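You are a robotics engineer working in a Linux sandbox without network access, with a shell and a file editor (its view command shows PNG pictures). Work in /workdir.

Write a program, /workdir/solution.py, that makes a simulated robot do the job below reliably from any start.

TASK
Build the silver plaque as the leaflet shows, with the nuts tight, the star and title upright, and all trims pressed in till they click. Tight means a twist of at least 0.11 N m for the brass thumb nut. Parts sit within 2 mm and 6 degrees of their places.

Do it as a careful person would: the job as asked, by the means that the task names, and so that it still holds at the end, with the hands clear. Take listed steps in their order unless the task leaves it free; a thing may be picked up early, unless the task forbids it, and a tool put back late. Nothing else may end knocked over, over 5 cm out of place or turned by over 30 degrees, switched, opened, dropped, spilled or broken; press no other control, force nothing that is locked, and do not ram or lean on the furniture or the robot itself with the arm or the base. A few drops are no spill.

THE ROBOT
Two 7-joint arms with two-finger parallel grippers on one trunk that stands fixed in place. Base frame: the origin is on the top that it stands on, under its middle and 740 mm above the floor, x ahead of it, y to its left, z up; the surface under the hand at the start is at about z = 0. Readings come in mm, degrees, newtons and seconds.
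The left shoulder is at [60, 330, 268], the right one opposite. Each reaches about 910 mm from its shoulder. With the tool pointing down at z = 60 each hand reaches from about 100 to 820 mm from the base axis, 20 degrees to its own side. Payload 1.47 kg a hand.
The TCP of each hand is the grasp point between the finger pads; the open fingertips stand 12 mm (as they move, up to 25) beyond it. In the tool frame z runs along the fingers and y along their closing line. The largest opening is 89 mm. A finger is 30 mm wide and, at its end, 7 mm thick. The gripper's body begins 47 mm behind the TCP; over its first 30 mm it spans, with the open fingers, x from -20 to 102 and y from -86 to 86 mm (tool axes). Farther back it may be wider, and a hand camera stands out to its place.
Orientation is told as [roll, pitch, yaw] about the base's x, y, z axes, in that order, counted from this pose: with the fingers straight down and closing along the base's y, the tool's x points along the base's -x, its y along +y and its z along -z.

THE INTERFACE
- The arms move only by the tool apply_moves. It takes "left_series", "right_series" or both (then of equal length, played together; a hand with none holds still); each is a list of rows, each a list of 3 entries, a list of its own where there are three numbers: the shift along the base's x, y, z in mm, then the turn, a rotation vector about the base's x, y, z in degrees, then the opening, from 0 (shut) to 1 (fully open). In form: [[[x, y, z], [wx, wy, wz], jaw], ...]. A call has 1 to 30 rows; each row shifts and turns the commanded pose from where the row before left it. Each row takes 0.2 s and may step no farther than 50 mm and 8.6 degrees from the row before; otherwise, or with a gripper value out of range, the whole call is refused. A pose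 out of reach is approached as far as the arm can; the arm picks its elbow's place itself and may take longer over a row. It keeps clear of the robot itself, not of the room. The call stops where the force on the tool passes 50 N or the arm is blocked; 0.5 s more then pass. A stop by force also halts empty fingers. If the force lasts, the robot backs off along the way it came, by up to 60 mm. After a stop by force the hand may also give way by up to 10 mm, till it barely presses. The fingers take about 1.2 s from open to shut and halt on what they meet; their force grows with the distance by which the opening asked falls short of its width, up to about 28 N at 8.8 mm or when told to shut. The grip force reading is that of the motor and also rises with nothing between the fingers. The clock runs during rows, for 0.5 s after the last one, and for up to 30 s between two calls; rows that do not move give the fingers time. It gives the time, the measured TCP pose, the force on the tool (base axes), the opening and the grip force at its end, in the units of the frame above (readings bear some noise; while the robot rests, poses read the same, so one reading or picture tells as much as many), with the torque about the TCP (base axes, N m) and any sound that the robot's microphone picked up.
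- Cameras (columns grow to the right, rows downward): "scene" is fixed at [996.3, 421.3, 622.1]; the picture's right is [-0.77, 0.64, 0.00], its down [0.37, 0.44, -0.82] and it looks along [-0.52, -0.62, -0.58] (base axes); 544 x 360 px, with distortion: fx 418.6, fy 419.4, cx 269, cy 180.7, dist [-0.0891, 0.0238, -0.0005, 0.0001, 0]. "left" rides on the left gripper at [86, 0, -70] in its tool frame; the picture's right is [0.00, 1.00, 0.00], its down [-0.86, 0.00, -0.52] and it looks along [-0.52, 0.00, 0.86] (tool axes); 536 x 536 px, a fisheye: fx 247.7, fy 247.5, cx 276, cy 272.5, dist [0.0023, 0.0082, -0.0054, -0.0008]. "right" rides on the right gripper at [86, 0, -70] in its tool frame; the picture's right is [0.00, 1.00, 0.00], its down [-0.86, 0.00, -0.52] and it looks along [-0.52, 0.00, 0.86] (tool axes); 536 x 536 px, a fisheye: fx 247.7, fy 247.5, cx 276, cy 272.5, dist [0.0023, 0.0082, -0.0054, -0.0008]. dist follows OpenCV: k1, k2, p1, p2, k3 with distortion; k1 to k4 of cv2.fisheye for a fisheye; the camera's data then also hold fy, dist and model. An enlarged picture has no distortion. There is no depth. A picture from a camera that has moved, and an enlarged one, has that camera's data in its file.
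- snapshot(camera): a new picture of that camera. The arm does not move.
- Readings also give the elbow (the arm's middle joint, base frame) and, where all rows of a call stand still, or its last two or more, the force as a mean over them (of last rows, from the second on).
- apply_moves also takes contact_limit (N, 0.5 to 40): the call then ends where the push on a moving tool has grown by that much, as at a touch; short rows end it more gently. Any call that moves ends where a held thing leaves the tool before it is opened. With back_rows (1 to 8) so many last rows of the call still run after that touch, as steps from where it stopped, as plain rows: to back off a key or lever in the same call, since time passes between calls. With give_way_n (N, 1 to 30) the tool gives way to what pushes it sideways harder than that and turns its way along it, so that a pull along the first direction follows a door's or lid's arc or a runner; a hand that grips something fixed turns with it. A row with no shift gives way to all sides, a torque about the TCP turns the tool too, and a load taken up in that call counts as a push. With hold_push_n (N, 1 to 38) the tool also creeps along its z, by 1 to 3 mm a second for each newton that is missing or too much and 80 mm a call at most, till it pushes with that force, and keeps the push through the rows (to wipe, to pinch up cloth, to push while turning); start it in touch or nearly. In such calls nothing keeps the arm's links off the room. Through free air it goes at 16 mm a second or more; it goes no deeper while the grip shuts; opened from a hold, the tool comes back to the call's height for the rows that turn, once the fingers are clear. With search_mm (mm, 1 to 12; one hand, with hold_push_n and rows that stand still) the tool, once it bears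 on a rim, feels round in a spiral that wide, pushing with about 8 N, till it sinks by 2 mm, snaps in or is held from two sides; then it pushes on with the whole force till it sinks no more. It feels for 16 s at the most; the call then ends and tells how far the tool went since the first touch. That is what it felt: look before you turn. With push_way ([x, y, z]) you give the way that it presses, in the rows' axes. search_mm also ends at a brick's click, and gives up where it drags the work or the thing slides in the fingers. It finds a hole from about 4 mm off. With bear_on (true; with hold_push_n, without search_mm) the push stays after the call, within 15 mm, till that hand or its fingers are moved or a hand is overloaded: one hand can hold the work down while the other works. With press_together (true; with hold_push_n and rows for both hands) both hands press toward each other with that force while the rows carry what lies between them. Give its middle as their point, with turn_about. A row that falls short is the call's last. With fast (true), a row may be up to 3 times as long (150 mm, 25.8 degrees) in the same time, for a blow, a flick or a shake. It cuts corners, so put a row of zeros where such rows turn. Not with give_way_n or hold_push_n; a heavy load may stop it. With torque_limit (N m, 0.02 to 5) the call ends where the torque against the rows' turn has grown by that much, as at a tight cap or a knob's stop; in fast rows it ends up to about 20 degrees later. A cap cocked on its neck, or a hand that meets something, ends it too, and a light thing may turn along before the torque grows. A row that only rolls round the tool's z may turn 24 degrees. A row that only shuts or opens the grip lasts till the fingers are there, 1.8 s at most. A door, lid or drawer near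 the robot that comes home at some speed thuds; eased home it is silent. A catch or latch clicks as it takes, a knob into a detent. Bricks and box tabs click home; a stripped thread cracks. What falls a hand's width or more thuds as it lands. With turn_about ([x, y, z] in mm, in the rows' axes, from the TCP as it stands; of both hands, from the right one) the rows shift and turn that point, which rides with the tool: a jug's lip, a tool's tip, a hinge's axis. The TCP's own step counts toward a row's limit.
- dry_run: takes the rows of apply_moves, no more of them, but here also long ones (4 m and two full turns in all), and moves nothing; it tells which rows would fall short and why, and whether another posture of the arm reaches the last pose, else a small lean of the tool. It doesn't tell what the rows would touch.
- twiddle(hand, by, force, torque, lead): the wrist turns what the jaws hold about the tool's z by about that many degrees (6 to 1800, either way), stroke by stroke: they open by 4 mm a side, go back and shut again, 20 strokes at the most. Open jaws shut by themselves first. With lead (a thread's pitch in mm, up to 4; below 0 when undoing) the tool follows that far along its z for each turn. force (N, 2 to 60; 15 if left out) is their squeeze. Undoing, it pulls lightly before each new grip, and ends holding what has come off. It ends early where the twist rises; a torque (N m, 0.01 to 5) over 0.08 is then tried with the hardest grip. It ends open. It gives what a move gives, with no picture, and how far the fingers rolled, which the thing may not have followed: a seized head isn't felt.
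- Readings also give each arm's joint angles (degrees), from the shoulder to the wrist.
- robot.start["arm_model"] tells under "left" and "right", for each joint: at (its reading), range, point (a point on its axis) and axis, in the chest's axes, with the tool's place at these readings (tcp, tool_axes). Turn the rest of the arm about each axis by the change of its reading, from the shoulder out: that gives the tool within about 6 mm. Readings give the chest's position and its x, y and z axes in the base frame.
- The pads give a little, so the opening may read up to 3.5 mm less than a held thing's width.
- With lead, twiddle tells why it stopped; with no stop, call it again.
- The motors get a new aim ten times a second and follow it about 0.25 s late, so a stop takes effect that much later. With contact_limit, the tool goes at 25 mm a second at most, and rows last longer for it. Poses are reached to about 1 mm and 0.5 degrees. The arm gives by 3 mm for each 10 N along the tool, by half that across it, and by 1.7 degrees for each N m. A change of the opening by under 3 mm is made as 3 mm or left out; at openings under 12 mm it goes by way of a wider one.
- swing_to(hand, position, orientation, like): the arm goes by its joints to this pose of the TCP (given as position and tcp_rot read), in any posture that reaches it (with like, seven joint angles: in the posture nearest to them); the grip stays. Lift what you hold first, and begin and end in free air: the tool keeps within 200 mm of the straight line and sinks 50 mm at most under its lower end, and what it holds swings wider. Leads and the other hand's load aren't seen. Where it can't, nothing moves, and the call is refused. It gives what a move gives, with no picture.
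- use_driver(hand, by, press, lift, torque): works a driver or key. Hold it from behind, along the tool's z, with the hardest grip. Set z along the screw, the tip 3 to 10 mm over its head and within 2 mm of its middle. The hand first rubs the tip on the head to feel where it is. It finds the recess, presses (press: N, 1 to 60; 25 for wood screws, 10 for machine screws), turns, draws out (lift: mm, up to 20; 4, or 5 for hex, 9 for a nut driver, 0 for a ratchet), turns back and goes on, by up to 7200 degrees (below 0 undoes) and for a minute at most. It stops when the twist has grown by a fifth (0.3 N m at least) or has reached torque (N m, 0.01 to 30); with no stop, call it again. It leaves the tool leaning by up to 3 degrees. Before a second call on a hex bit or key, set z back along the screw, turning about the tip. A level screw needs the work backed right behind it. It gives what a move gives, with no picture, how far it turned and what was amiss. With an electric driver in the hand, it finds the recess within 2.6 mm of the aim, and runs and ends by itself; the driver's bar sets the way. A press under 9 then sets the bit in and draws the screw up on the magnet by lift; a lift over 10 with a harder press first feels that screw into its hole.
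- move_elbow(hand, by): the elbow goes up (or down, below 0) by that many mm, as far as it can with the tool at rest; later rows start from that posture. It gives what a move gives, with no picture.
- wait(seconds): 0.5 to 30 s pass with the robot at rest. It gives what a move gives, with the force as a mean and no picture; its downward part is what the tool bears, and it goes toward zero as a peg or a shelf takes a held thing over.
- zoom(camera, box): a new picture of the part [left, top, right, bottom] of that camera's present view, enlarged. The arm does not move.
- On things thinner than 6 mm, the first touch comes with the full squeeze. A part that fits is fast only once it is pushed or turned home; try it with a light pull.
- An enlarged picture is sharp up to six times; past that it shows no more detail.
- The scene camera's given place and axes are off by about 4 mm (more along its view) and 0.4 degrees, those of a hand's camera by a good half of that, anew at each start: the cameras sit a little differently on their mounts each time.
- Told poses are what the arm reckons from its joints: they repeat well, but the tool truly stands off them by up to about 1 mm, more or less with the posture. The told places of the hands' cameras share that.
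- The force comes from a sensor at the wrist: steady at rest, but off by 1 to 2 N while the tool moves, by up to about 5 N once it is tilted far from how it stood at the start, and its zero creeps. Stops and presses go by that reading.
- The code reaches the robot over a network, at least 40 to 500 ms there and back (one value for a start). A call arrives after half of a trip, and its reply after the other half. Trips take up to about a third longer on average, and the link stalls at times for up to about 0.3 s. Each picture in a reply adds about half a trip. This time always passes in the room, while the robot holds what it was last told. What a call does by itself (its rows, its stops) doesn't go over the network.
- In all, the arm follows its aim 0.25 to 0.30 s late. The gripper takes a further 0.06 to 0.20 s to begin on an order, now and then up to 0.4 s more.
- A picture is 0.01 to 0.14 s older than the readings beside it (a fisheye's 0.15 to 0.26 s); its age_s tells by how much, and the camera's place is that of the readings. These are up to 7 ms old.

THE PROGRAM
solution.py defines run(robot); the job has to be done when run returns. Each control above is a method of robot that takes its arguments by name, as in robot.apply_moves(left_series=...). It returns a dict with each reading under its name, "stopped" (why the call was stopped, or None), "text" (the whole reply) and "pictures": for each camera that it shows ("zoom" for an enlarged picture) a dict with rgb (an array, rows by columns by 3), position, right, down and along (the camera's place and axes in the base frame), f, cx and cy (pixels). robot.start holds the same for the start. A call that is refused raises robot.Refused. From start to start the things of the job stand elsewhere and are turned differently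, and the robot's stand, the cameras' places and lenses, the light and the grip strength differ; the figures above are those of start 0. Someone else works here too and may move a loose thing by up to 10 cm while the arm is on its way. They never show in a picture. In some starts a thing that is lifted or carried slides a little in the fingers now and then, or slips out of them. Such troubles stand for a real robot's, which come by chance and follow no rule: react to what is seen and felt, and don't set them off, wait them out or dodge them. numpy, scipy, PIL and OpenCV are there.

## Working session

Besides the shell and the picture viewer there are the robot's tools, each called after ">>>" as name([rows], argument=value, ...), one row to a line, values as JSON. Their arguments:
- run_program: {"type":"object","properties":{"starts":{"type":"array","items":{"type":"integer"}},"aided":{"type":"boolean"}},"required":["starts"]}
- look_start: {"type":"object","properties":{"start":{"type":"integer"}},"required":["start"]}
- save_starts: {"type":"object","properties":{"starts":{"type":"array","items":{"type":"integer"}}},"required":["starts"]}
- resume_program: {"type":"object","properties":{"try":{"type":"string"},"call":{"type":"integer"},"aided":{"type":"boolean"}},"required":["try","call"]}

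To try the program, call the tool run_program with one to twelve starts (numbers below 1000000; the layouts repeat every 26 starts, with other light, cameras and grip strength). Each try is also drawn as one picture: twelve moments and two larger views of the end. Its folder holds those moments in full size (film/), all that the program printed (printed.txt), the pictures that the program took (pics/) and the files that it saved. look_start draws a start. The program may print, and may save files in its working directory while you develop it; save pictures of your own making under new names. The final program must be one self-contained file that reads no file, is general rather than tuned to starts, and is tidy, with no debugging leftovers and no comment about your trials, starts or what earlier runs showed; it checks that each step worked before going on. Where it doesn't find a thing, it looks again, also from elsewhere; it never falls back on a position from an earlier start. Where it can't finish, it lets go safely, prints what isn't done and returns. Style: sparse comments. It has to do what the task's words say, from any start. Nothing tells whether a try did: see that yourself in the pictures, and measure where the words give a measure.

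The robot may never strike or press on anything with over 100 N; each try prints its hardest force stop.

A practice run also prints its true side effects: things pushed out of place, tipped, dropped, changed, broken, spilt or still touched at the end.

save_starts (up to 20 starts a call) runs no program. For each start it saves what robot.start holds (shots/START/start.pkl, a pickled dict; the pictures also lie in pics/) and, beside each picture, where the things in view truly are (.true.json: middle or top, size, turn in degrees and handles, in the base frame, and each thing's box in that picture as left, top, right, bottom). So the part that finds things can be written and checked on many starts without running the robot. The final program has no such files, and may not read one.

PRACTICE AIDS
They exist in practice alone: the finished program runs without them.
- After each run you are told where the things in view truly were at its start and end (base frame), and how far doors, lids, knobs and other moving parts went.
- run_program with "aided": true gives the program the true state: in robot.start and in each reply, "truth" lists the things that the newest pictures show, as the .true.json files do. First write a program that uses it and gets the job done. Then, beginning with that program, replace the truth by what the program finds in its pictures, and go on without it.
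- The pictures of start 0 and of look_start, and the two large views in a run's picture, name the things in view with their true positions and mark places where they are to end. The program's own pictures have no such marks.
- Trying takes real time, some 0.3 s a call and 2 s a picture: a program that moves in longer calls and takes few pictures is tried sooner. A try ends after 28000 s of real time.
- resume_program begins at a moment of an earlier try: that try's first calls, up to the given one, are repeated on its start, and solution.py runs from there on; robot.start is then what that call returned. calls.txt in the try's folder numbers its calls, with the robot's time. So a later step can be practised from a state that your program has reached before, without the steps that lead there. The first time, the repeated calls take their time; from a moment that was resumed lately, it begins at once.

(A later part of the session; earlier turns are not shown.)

View /workdir/v/a.png

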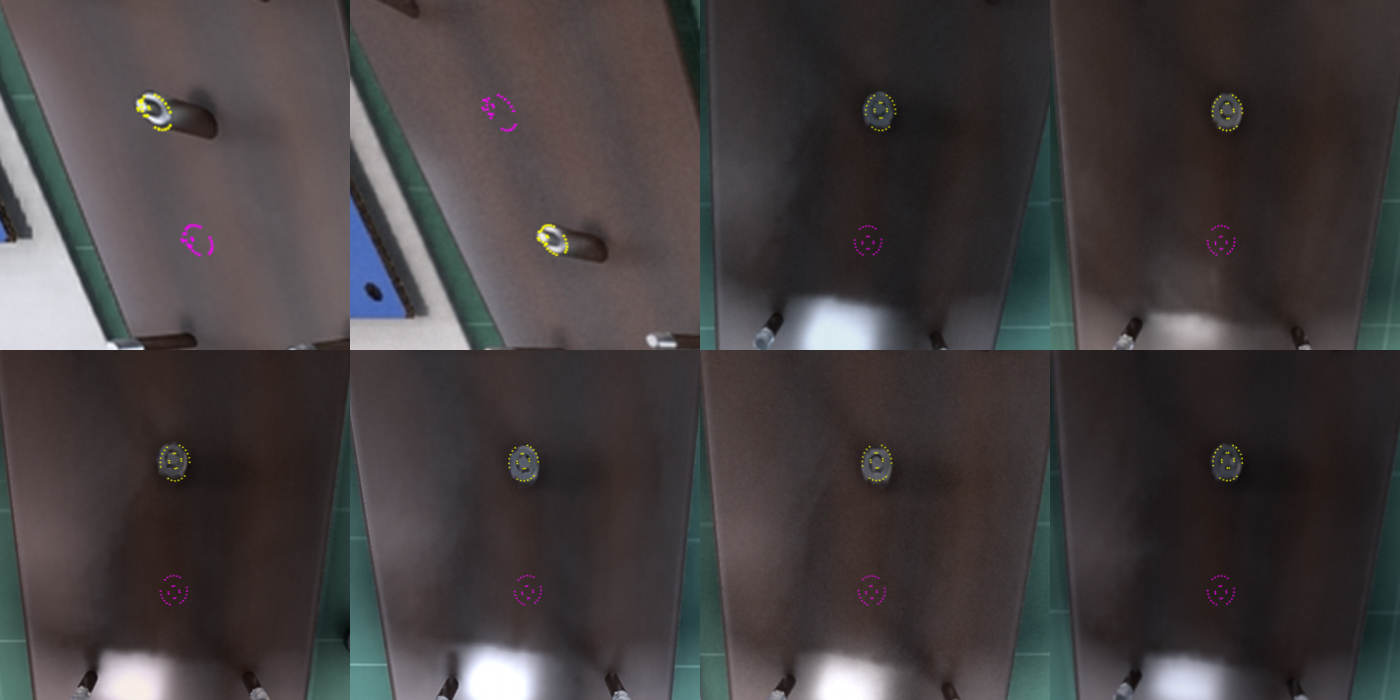

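```bash
cd /workdir; ls; wc -l src/*.py dev/*.py
```

```text
__pycache__
build.sh
dev
mont.py
pics
runs
shots
solution.py
src
start0
v
    84 src/a_geometry.py
   245 src/b_vision.py
   104 src/c_parts.py
   256 src/d_finding.py
   141 src/e_arm.py
    48 dev/base.py
    48 dev/dbg.py
    20 dev/e1.py
    36 dev/e10.py
    17 dev/e11.py
    56 dev/e12.py
    22 dev/e2.py
    27 dev/e3.py
    27 dev/e4.py
    26 dev/e5.py
    39 dev/e6.py
    25 dev/e7.py
    27 dev/e8.py
    26 dev/e9.py
    25 dev/log.py
   830 dev/sol.py
    15 dev/st15.py
    34 dev/vis.py
  2178 total
```

```bash
cd /workdir; cat src/a_geometry.py src/b_vision.py
```

```text
"""Builds the silver plaque: cards, mirror, collars, nuts, title, gems and star."""
import copy

import cv2
import numpy as np
from scipy import ndimage
from scipy.spatial.transform import Rotation

# Lengths are in mm, angles in degrees, poses are 4 x 4 matrices in the base frame.
UP = np.array([0.0, 0.0, 1.0])
FINGERS_DOWN = np.diag([-1.0, 1.0, -1.0])


def turn(vector):
    return Rotation.from_rotvec(np.asarray(vector, float), degrees=True).as_matrix()


def turn_of(axes):
    return Rotation.from_matrix(axes).as_rotvec(degrees=True)


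def pose(place=(0, 0, 0), axes=None):
    out = np.eye(4)
    out[:3, 3] = place
    if axes is not None:
        out[:3, :3] = axes
    return out


def flat(x, y, z, yaw=0.0):
    return pose((x, y, z), turn(UP * yaw))


def inverse(a):
    return pose(-a[:3, :3].T @ a[:3, 3], a[:3, :3].T)


def carry(a, points):
    return np.asarray(points, float) @ a[:3, :3].T + a[:3, 3]


def shifted(a, by):
    return pose(a[:3, 3] + by, a[:3, :3])


def wrap(angle, period=360.0):
    return (angle + period / 2) % period - period / 2


def yaw_of(axes):
    q = Rotation.from_matrix(axes[:3, :3]).as_quat()
    return wrap(2 * np.degrees(np.arctan2(q[2], q[3])))


def tilt_of(a):
    return np.degrees(np.arccos(np.clip(a[2, 2], -1, 1)))


def bearing(vector):
    return np.degrees(np.arctan2(vector[1], vector[0]))


def heading(angle):
    return np.array([np.cos(np.radians(angle)), np.sin(np.radians(angle)), 0.0])


def norm(vector):
    return np.linalg.norm(vector, axis=-1)


def apart(a, b):
    return norm(a[:2, 3] - b[:2, 3])


def tool_axes(yaw, lean=0.0):
    """Fingers down; a positive lean lifts the camera's side."""
    return turn(UP * yaw) @ FINGERS_DOWN @ turn((0, lean, 0))


def tip_reach(gap):
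    return np.interp(gap, (0, 12, 18, 30, 45, 65, 89), (24.3, 24.9, 25.0, 24.6, 23.3, 19.9, 12.0))


CAMERA = pose((86, 0, -70), turn((0, -31.25, 0)) @ turn((0, 0, 90)))


class Mount:
    """How far a camera sits off its told place, in the camera's own frame."""

    def __init__(self):
        self.fix = np.eye(4)
        self.white = np.ones(3, np.float32)


class View:
    def __init__(self, picture, mount):
        self.rgb = np.asarray(picture["rgb"], np.float32)
        self.lens = {key: picture.get(key) for key in ("f", "fy", "cx", "cy", "dist", "model")}
        axes = np.column_stack([picture[key] for key in ("right", "down", "along")])
        self.told = pose(picture["position"], Rotation.from_matrix(axes).as_matrix())
        self.mount = mount
        self.hidden = self.tool = None
        self.blurs = {}

    @property
    def pose(self):
        return self.told @ self.mount.fix

    @property
    def place(self):
        return self.pose[:3, 3]

    def riding(self):
        """The same view, with the tool's frame in place of the base's."""
        out = copy.copy(self)
        out.told = CAMERA
        return out

    def project(self, points, camera=None):
        return through_lens(self.lens, carry(inverse(self.pose if camera is None else camera), points))

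    def scale(self, points):
        """Pixels per mm at these points."""
        seen = carry(inverse(self.pose), points)
        depth = norm(seen) if self.lens["model"] == "fisheye" else seen[..., 2]
        return self.lens["f"] / np.maximum(depth, 1.0)

    def sample(self, pixels, image=None):
        grid = pixels.astype(np.float32).reshape(len(pixels), -1, 2)
        image = self.rgb if image is None else image
        out = cv2.remap(image, grid[..., 0], grid[..., 1], cv2.INTER_LINEAR, borderMode=cv2.BORDER_REPLICATE)
        return out.reshape(pixels.shape[:-1] + image.shape[2:])

    def blurred(self, radius):
        radius = max(0.7, round(2 * radius) / 2)
        if radius not in self.blurs:
            self.blurs[radius] = cv2.GaussianBlur(self.rgb, (0, 0), radius)
        return self.blurs[radius]

    def hide(self, boxes):
        """Marks what lies behind these convex bodies as not seen."""
        if self.hidden is None:
            self.hidden = np.zeros(self.rgb.shape[:2], np.uint8)
        for corners in boxes:
            between = np.concatenate([(corners + k * (corners[:, None] - corners)).reshape(-1, 3) for k in (0.25, 0.5)])
            ahead = carry(inverse(self.pose), between)[:, 2] > 8
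            if ahead.any():
                rim = cv2.convexHull(self.project(between[ahead]).round().astype(np.int32))
                cv2.fillConvexPoly(self.hidden, rim, 255)

    def shows(self, pixels, margin=2):
        rows, columns = self.rgb.shape[:2]
        inside = (pixels >= margin).all(-1) & (pixels <= (columns - 1 - margin, rows - 1 - margin)).all(-1)
        if self.hidden is not None:
            inside &= self.sample(pixels, self.hidden) == 0
        return inside


def through_lens(lens, seen):
    f, k = np.array([lens["f"], lens["fy"] or lens["f"]]), lens["dist"]
    centre = np.array([lens["cx"], lens["cy"]])
    if lens["model"] == "fisheye":
        radius = np.maximum(norm(seen[..., :2]), 1e-9)
        angle = np.arctan2(radius, seen[..., 2])
        bent = angle * np.polyval([k[3], k[2], k[1], k[0], 1], angle ** 2)
        return centre + f * seen[..., :2] * (bent / radius)[..., None]
    plane = seen[..., :2] / np.maximum(seen[..., 2:], 1e-3)
    if k is not None:
        plane = plane * np.polyval([k[4], k[1], k[0], 1], np.minimum((plane ** 2).sum(-1), 1.5))[..., None]
    return centre + f * plane


def along_loop(corners, spacing, margin=0.0):
    """Points and unit tangents spread evenly round a closed polygon."""
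    sides = np.roll(corners, -1, 0) - corners
    lengths = norm(sides)
    ends = np.cumsum(lengths)
    count = max(8, int(ends[-1] / spacing))
    run = (np.arange(count) + 0.5) * ends[-1] / count
    side = np.searchsorted(ends, run)
    left = ends[side] - run
    tangents = sides[side] / lengths[side, None]
    points = corners[side] + tangents * (lengths[side] - left)[:, None]
    keep = np.minimum(left, lengths[side] - left) >= np.minimum(margin, 0.3 * lengths[side])
    return points[keep], tangents[keep]


class Face:
    """A flat top face, given by loops that have the face on their left."""

    def __init__(self, loops, spacing=2.0):
        found = [along_loop(np.asarray(loop, float), spacing, 1.0) for loop in loops]
        self.points, self.tangents = (np.concatenate(part) for part in zip(*found))

    def contour(self, eye):
        return self.points, self.tangents


class Solid:
    """A union of convex pieces, each given by points, with level loops that show from above or from below."""

    def __init__(self, pieces, above=(), below=(), spacing=0.8):
        self.pieces, self.spacing = [np.asarray(piece, float) for piece in pieces], spacing
        self.points = np.concatenate(self.pieces)
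        self.rims = [(side, along_loop(loop[::side], spacing)) for side, loops in ((1, above), (-1, below))
                     for loop in loops]

    def contour(self, eye):
        sight = self.points.mean(0) - eye
        sight /= norm(sight)
        right = np.cross(sight, np.eye(3)[np.argmin(abs(sight))])
        right /= norm(right)
        axes = np.column_stack([right, np.cross(right, sight), sight])

        def plane(points):
            seen = (points - eye) @ axes
            return (100 * seen[:, :2] / seen[:, 2:]).astype(np.float32)

        loops = [piece[cv2.convexHull(plane(piece), returnPoints=False)[:, 0]] for piece in self.pieces]
        hulls = [plane(loop) for loop in loops]
        found = [rim for side, rim in self.rims if side * (eye[2] - rim[0][0, 2]) > 0.25 * norm(eye)]
        for loop in loops:
            points, tangents = along_loop(loop, self.spacing)
            keep, seen = np.ones(len(points), bool), plane(points)
            for other, hull in zip(loops, hulls):
                if other is not loop:
                    side, to = np.roll(hull, -1, 0) - hull, seen[:, None] - hull
                    keep &= (side[:, 0] * to[..., 1] - side[:, 1] * to[..., 0] < -0.05 * norm(side)).any(1)
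            found.append((points[keep], tangents[keep]))
        return tuple(np.concatenate(part) for part in zip(*found))


def first_edge(profile, steps):
    """Favours the first change of colour on the way out of a matt face."""
    change = norm(np.gradient(profile, axis=1))
    strayed = np.maximum.accumulate(norm(profile - profile[:, :2].mean(1, keepdims=True)), 1)
    before = np.pad(strayed, ((0, 0), (5, 0)))[:, :-5]
    return change, change * np.exp(-(before / 45) ** 2)


class Edges:
    """The edges that one view shows near a shape's contour."""

    def __init__(self, view, shape, at, reach, judge):
        self.view = view
        points, tangents = shape.contour(carry(inverse(at), view.place))
        pixels = view.project(carry(at, points))
        along = view.project(carry(at, points + 0.1 * tangents)) - pixels
        along /= np.maximum(norm(along), 1e-9)[:, None]
        outward = along[:, ::-1] * (-1, 1)
        scale = view.scale(carry(at, points))
        span = max(reach * np.median(scale), 4.0)
        steps = np.linspace(-span, span, 2 * min(int(span / 0.7), 20) + 1)
        lines = pixels[:, None] + steps[:, None] * outward[:, None]
        width = min(0.25 * shape_spacing(points) * np.median(scale), 3.0)
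        blurred = view.blurred(0.6 * (steps[1] - steps[0]))
        profile = sum(view.sample(lines + k * width * along[:, None], blurred) for k in (-1, 0, 1)) / 3
        change, liking = judge(profile, steps)
        peak = (change[:, 1:-1] >= change[:, :-2]) & (change[:, 1:-1] >= change[:, 2:])
        liking = liking[:, 1:-1] * peak * np.exp(-0.7 * (steps[1:-1] / span) ** 2)
        best, rows = liking.argmax(1) + 1, np.arange(len(points))
        low, top, high = (change[rows, best + k] for k in (-1, 0, 1))
        offset = steps[best] + (steps[1] - steps[0]) * 0.5 * (high - low) / np.maximum(2 * top - low - high, 1e-6)
        offset = np.clip(offset, -span, span)
        keep = view.shows(lines[:, [0, -1]]).all(1)
        self.share_shown = keep.mean()
        self.points, self.outward, self.scale = points[keep], outward[keep], scale[keep]
        self.found = (pixels + offset[:, None] * outward)[keep]
        self.weight = np.clip(liking.max(1) / 6, 0, 1)[keep]

    def miss(self, at, fix=None):
        camera = None if fix is None else self.view.told @ fix
        return ((self.view.project(carry(at, self.points), camera) - self.found) * self.outward).sum(1) / self.scale


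def shape_spacing(points):
    return np.median(norm(np.diff(points, axis=0)))


def nudged(a, step, middle=np.zeros(3)):
    axes = turn(step[3:]) @ a[:3, :3]
    return pose(carry(a, middle) + step[:3] - axes @ middle, axes)


def descend(misses, weight, step, loose, width):
    """Robust least squares on a step that is held near zero by the spreads in loose."""
    loose, step = np.asarray(loose, float), step.copy()
    free = np.flatnonzero(loose)
    for _ in range(4):
        miss = misses(step)
        slope = np.column_stack([(misses(step + 0.01 * np.eye(len(step))[k]) - miss) / 0.01 for k in free])
        trust = weight / (1 + (miss / width) ** 2) ** 2 / 0.5 ** 2
        system = slope.T @ (slope * trust[:, None]) + np.diag(loose[free] ** -2)
        step[free] -= np.linalg.solve(system, slope.T @ (trust * miss) + step[free] / loose[free] ** 2)
    return step


def fit(views, shape, guess, loose, reaches, judge=first_edge):
    """The pose near guess that lays the shape on the views' edges, and the share of it that agrees."""
    step, middle = np.zeros(6), UP * shape.points[:, 2].mean()
    for reach in reaches:
        edges = [Edges(view, shape, nudged(guess, step, middle), reach, judge) for view in views]
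        weight = np.concatenate([e.weight for e in edges])

        def misses(trial):
            at = nudged(guess, trial, middle)
            return np.concatenate([e.miss(at) for e in edges])

        if len(weight) < 12:
            return guess, 0.0
        step = descend(misses, weight, step, loose, 0.5 * reach)
    return nudged(guess, step, middle), float(np.mean(weight * np.exp(-(misses(step) / 0.5) ** 2)))


def calibrate(views, shape, guess, loose, reaches, judge=first_edge):
    """Fits the shape and the camera's mount together; the views must differ by rolls of the wrist."""
    mount = views[0].mount
    step, first = np.zeros(12), mount.fix
    for reach in reaches:
        edges = [Edges(view, shape, nudged(guess, step[:6]), reach, judge) for view in views]
        weight = np.concatenate([e.weight for e in edges])

        def misses(trial):
            at, fix = nudged(guess, trial[:6]), nudged(first, trial[6:])
            return np.concatenate([e.miss(at, fix) for e in edges])

        step = descend(misses, weight, step, (*loose, 2, 2, 2, 0.3, 0.3, 0.3), 0.5 * reach)
        mount.fix = nudged(first, step[6:])
    return nudged(guess, step[:6]), float(np.mean(weight * np.exp(-(misses(step) / 0.5) ** 2)))
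```

```bash
cd /workdir; cat src/c_parts.py src/e_arm.py
```

```text
# Each part has its origin in the middle of the face that it sits on, and x toward the plaque's top end.
BOARD, SHEET, LAYER, POST_TOP, PIN_TOP, SHOULDER = 20.0, 5.0, 5.2, 62.5, 51.0, 45.0
TRAY, STRIP, CARD_REST = 6.0, 11.0, 14.0
CORNERS = [(57, 35), (57, -35), (-57, -35), (-57, 35)]
WINDOW_X, GEM_X, TITLE_X = 19.0, -24.0, -45.0
STRIP_HOLES = (0.0, -42.5, -85.0)


def oblong(length, width, z, bevel=0.0, x=0.0):
    a, b = length / 2, width / 2
    corners = [(a, b - bevel), (a - bevel, b), (bevel - a, b), (-a, b - bevel)] if bevel else [(a, b), (-a, b)]
    corners += [(-p, -q) for p, q in corners]
    return np.array([(x + p, q, z) for p, q in corners], float)


def ring(radius, z, sides=24, x=0.0, y=0.0):
    return np.array([radius * heading((k + 0.5) * 360 / sides) + (x, y, z) for k in range(sides)])


def rings(*sizes):
    return [ring(radius, z) for radius, z in sizes]


def star_outline(z):
    return np.array([(21.8, 10.6)[k % 2] * heading(36 * k) + UP * z for k in range(10)])


def star_solid(thickness):
    corners = star_outline(0)
    points = [np.vstack([corners[[k - 1, k, k + 1]], -0.3 * corners[k]]) for k in range(0, 10, 2)]
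    return Solid([np.vstack([point, point + UP * thickness]) for point in points],
                 [corners + UP * thickness], [corners, ring(2.7, 0)[::-1]])


class Sheet:
    """A flat part. The fingers close along its x, on a piece of that width whose middle lies at grip."""

    def __init__(self, name, colour, loops, width, grip, level):
        self.name, self.colour, self.loops, self.width, self.grip = name, colour, loops, width, grip
        self.face = Face(loops, 2.0 if len(loops) > 1 else 1.0)
        self.seat = flat(0 if len(loops) > 1 else WINDOW_X, 0, BOARD + LAYER * level)


def card(colour, window, level):
    hole = oblong(window, window, SHEET, 0.0 if colour == "brown" else window / 10, WINDOW_X)
    inner = WINDOW_X - window / 2
    return Sheet(f"{colour} card", colour, [oblong(134, 90, SHEET, 2.0), hole[::-1]], inner + 67, (inner - 67) / 2, level)


MIRROR = Sheet("mirror tile", "grey", [oblong(51.7, 51.7, 4.0, 1.5)], 51.7, 0.0, 0)
BROWN, BLACK, BLUE, RED, SILVER = (card(*sizes, level) for level, sizes in enumerate(
    (("brown", 54.5), ("black", 44.0), ("blue", 50.0), ("red", 56.0), ("silver", 63.0))))
SHEETS = [BROWN, MIRROR, BLACK, BLUE, RED, SILVER]
FRONT = SILVER.seat[2, 3] + SHEET

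BOARD_SOLID = Solid([np.concatenate([oblong(170 - inset, 126 - inset, z, 1.0) for inset, z in
                                     ((4, 0), (0, 2), (0, 17), (1.6, 19), (6, 20))])], spacing=2.5)
TRAY_LOOPS = [oblong(250, 220, TRAY, x=30), oblong(26, 210, STRIP)]
TRAY_FACE = Face(TRAY_LOOPS, 3.0)
POST_FACE = Face([ring(4.9, SHOULDER, x=WINDOW_X), ring(2.0, PIN_TOP, x=WINDOW_X)], 0.6)
HOLE_FACE = Face([ring(2.9, 0, 16)[::-1]], 0.5)
BOARD_LOOPS = [oblong(170, 126, BOARD - 4)]
TITLE_BORDER = Face([oblong(14.5, 45.6, 8)], 1.0)


class Kind:
    """A kind of small part.

    period is the turn after which it looks the same, 0 if it is round; waist is the height of its straight sides;
    ways lists the bearing, width and middle of each grip; foot is the pin or tab under it.
    """

    def __init__(self, name, colour, count, solid, outline, period, waist, ways, foot=None):
        self.name, self.colour, self.count, self.solid, self.outline = name, colour, count, solid, outline
        self.period, self.waist, self.ways, self.foot = period, waist, ways, foot
        self.points = solid.points if foot is None else np.vstack([solid.points, foot])
        self.height, self.depth = self.points[:, 2].max(), -self.points[:, 2].min()
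        self.middle = UP * self.height / 2


def round_ways(width):
    return [(angle, width, 0.0) for angle in range(0, 360, 15)]


COLLAR_SOLID = Solid([np.vstack(rings((7.9, 0), (7.9, 8)))], [ring(7.9, 8), ring(3.4, 8)[::-1]],
                     [ring(7.9, 0), ring(3.4, 0)[::-1]])
NUT_SOLID = Solid([np.vstack(rings((8.9, 0), (8.9, 11.8), (7, 14.1), (3.5, 15.6), (0.5, 16)))], [ring(8.8, 11.9)],
                  [ring(8.9, 0), ring(3.1, 0)[::-1]])
GEM_SOLID = Solid([np.vstack(rings((6.9, 0), (6.9, 8.2), (4.1, 11)))], rings((6.9, 8.2), (4.1, 11)), [ring(6.9, 0)])
TITLE_SOLID = Solid([np.vstack([oblong(17 - inset, 47.6 - inset, z, 0.5) for inset, z in
                                ((1, 0), (0, 0.5), (0, 7.5), (1, 8))])])
COLLAR = Kind("collar", "black", 4, COLLAR_SOLID, ring(7.5, 0), 0, 8.0, round_ways(15.6))
NUT = Kind("nut", "gold", 4, NUT_SOLID, ring(9, 0), 0, 11.8, round_ways(18.0))
RED_GEM, BLUE_GEM = (Kind(f"{colour} gem", colour, count, GEM_SOLID, ring(7, 0), 0, 8.2, round_ways(13.6),
                          np.vstack(rings((2.6, 0), (2.6, -4.5)))) for colour, count in (("red", 1), ("blue", 2)))
TITLE = Kind("title", "gold", 1, TITLE_SOLID, oblong(18, 47, 0), 180, 8.0,
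             [(angle, 47.6 if angle % 180 else 17.0, 0.0) for angle in range(0, 360, 90)],
             np.vstack([oblong(6.5, 30, z) for z in (0, -4.8)]))
STAR = Kind("star", "gold", 1, star_solid(10.7), star_outline(0), 72, 10.7,
            [(angle, 39.4, -2.1 if angle % 72 else 2.1) for angle in range(0, 360, 36)])
KINDS = [TITLE, STAR, NUT, RED_GEM, BLUE_GEM, COLLAR]
GEMS = (RED_GEM, BLUE_GEM)


class Trouble(Exception):
    """A step did not work."""


def box(x, y, z):
    return np.array([(a, b, c) for a in x for b in y for c in z], float)


def hand_boxes(gap):
    """The pads, their backing, the knuckles and the body, in the tool's frame."""
    tip, half = tip_reach(gap), gap / 2
    boxes = [box((-25, 28), (-62, 62), (-130, -45))]
    for side in (-1, 1):
        boxes += [box((-15, 15), (side * half, side * (half + 6.5)), (tip - 40, tip)),
                  box((-9, 9), (side * half, side * (half + 12.5)), (tip - 45, tip - 8)),
                  box((-15, 15), (side * min(half, 12), side * (0.45 * half + 30 + half)), (-60, tip - 42))]
    return boxes


class Arm:
    def __init__(self, rig, side):
        self.rig, self.side = rig, side
        self.mount = Mount()
        self.lens = View(rig.reading["pictures"][side], self.mount).lens
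        self.sign = 1 if side == "left" else -1
        self.shoulder = np.array([60.0, 330.0 * self.sign, 268.0])
        self.opening, self.aim = self.gap, self.at

    def read(self, name):
        return self.rig.reading[f"{self.side}_{name}"]

    @property
    def at(self):
        axes = Rotation.from_euler("xyz", self.read("tcp_rot"), degrees=True).as_matrix()
        return pose(self.read("position"), axes @ FINGERS_DOWN)

    @property
    def gap(self):
        return self.read("finger_gap")

    @property
    def force(self):
        return np.array(self.read("ft_force"), float)

    def middle(self, place):
        """The yaw at which the wrist is near the middle of its range, over that place."""
        return 180 * self.sign + bearing(place[:2] - self.shoulder[:2])

    def rows(self, goals, step=48.0):
        """Rows from the commanded pose through the goals, which keep the wrist in its range."""
        rows, last = [], self.aim
        near = self.middle(last[:3, 3]) + self.sign * self.read("joint angles")[6]
        for goal in goals:
            yaws = [around + wrap(yaw_of(a[:3, :3] @ FINGERS_DOWN) - around)
                    for a, around in ((last, near), (goal, self.middle(goal[:3, 3])))]
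            leans = [turn(-UP * yaw) @ a[:3, :3] for yaw, a in zip(yaws, (last, goal))]
            lean, shift = turn_of(leans[1] @ leans[0].T), goal[:3, 3] - last[:3, 3]
            rolls = norm(shift) + norm(lean) + abs(last[2, 2] + 1) < 1e-6
            swing = np.hypot(yaws[1] - yaws[0], norm(lean)) / (23.0 if rolls else 8.2)
            count = int(np.ceil(max(norm(shift) / step, swing, 1e-6)))
            axes = [turn(UP * np.interp(k, (0, 1), yaws)) @ turn(lean * k) @ leans[0]
                    for k in np.linspace(0, 1, count + 1)]
            rows += [self.row(shift / count, turn_of(b @ a.T)) for a, b in zip(axes, axes[1:])]
            last, near = goal, yaws[1]
        return rows

    def row(self, shift=(0, 0, 0), by=(0, 0, 0)):
        return [[round(float(v), 4) for v in shift], [round(float(v), 4) for v in by],
                float(np.clip(self.opening / 89, 0, 1))]

    def play(self, rows, aim=None, **options):
        """Runs the rows, which end at aim if that is known, and tells why they stopped, if they did."""
        for first in range(0, len(rows), 30):
            stopped = self.rig.call("apply_moves", **{f"{self.side}_series": rows[first:first + 30]},
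                                    **options)["stopped"]
            if stopped:
                break
        self.aim = self.at if stopped or aim is None else aim
        return stopped

    def off(self, goal, point=(0, 0, 0)):
        """The shift of a point of the tool, and the turn, that are still missing to goal."""
        at = self.at
        return carry(goal, point) - carry(at, point), turn_of(goal[:3, :3] @ at[:3, :3].T)

    def go(self, *goals, step=48.0, opening=None):
        if opening is not None:
            self.opening = opening
        for _ in range(3):
            stopped = self.play(self.rows(goals, step) + [self.row()], goals[-1])
            shift, angle = map(norm, self.off(goals[-1]))
            if stopped or (shift < 2.5 and angle < 1.5):
                break
            self.aim, goals = self.at, goals[-1:]
        if stopped or shift > 4 or angle > 3:
            raise Trouble(f"the {self.side} hand did not get to {goals[-1][:3, 3].round()}")

    def settle(self, point=(0, 0, 25)):
        """Takes out what the arm is still off its aim; it ignores steps of a millimetre, so it comes anew."""
        for _ in range(3):
            shift, angle = self.off(self.aim, point)
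            if norm(shift[:2]) < 0.3 and abs(shift[2]) < 0.6 and norm(angle) < 0.35:
                return
            shift -= np.cross(np.radians(angle), self.aim[:3, :3] @ point)
            away = np.cross(UP, heading(bearing(self.aim[:3, 3] - self.shoulder))) + 3 * UP
            self.play([self.row(shift + away, angle + UP), self.row(-away, -UP), self.row()], self.aim)

    def feel(self, goal, limit=2.0, step=1.2):
        """Moves slowly toward goal and tells whether something was met on the way."""
        return bool(self.play(self.rows([goal], step), goal, contact_limit=limit))

    def grip(self, opening):
        self.opening = opening
        self.play([self.row()], self.aim)

    def look(self, points=None):
        """A picture of the hand's camera, enlarged round the points if any are given."""
        if points is None:
            view = View(self.rig.robot.snapshot(camera=self.side)["pictures"][self.side], self.mount)
        else:
            pixels = through_lens(self.lens, carry(inverse(self.at @ CAMERA @ self.mount.fix), points))
            low, high = pixels.min(0), pixels.max(0)
            half = np.clip((high - low).max() / 2, 45, 170)
            centre = np.clip((low + high) / 2, half, 535 - half)
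            frame = [int(round(v)) for v in (*(centre - half), *(centre + half))]
            view = View(self.rig.robot.zoom(camera=self.side, box=frame)["pictures"]["zoom"], self.mount)
        view.tool = view.told @ inverse(CAMERA)
        view.hide([carry(view.tool, corners) for corners in hand_boxes(self.gap)])
        return view


class Rig:
    def __init__(self, robot):
        self.robot, self.reading = robot, dict(robot.start)
        self.left, self.right = Arm(self, "left"), Arm(self, "right")

    def call(self, name, **arguments):
        self.reading = getattr(self.robot, name)(**arguments)
        return self.reading
```

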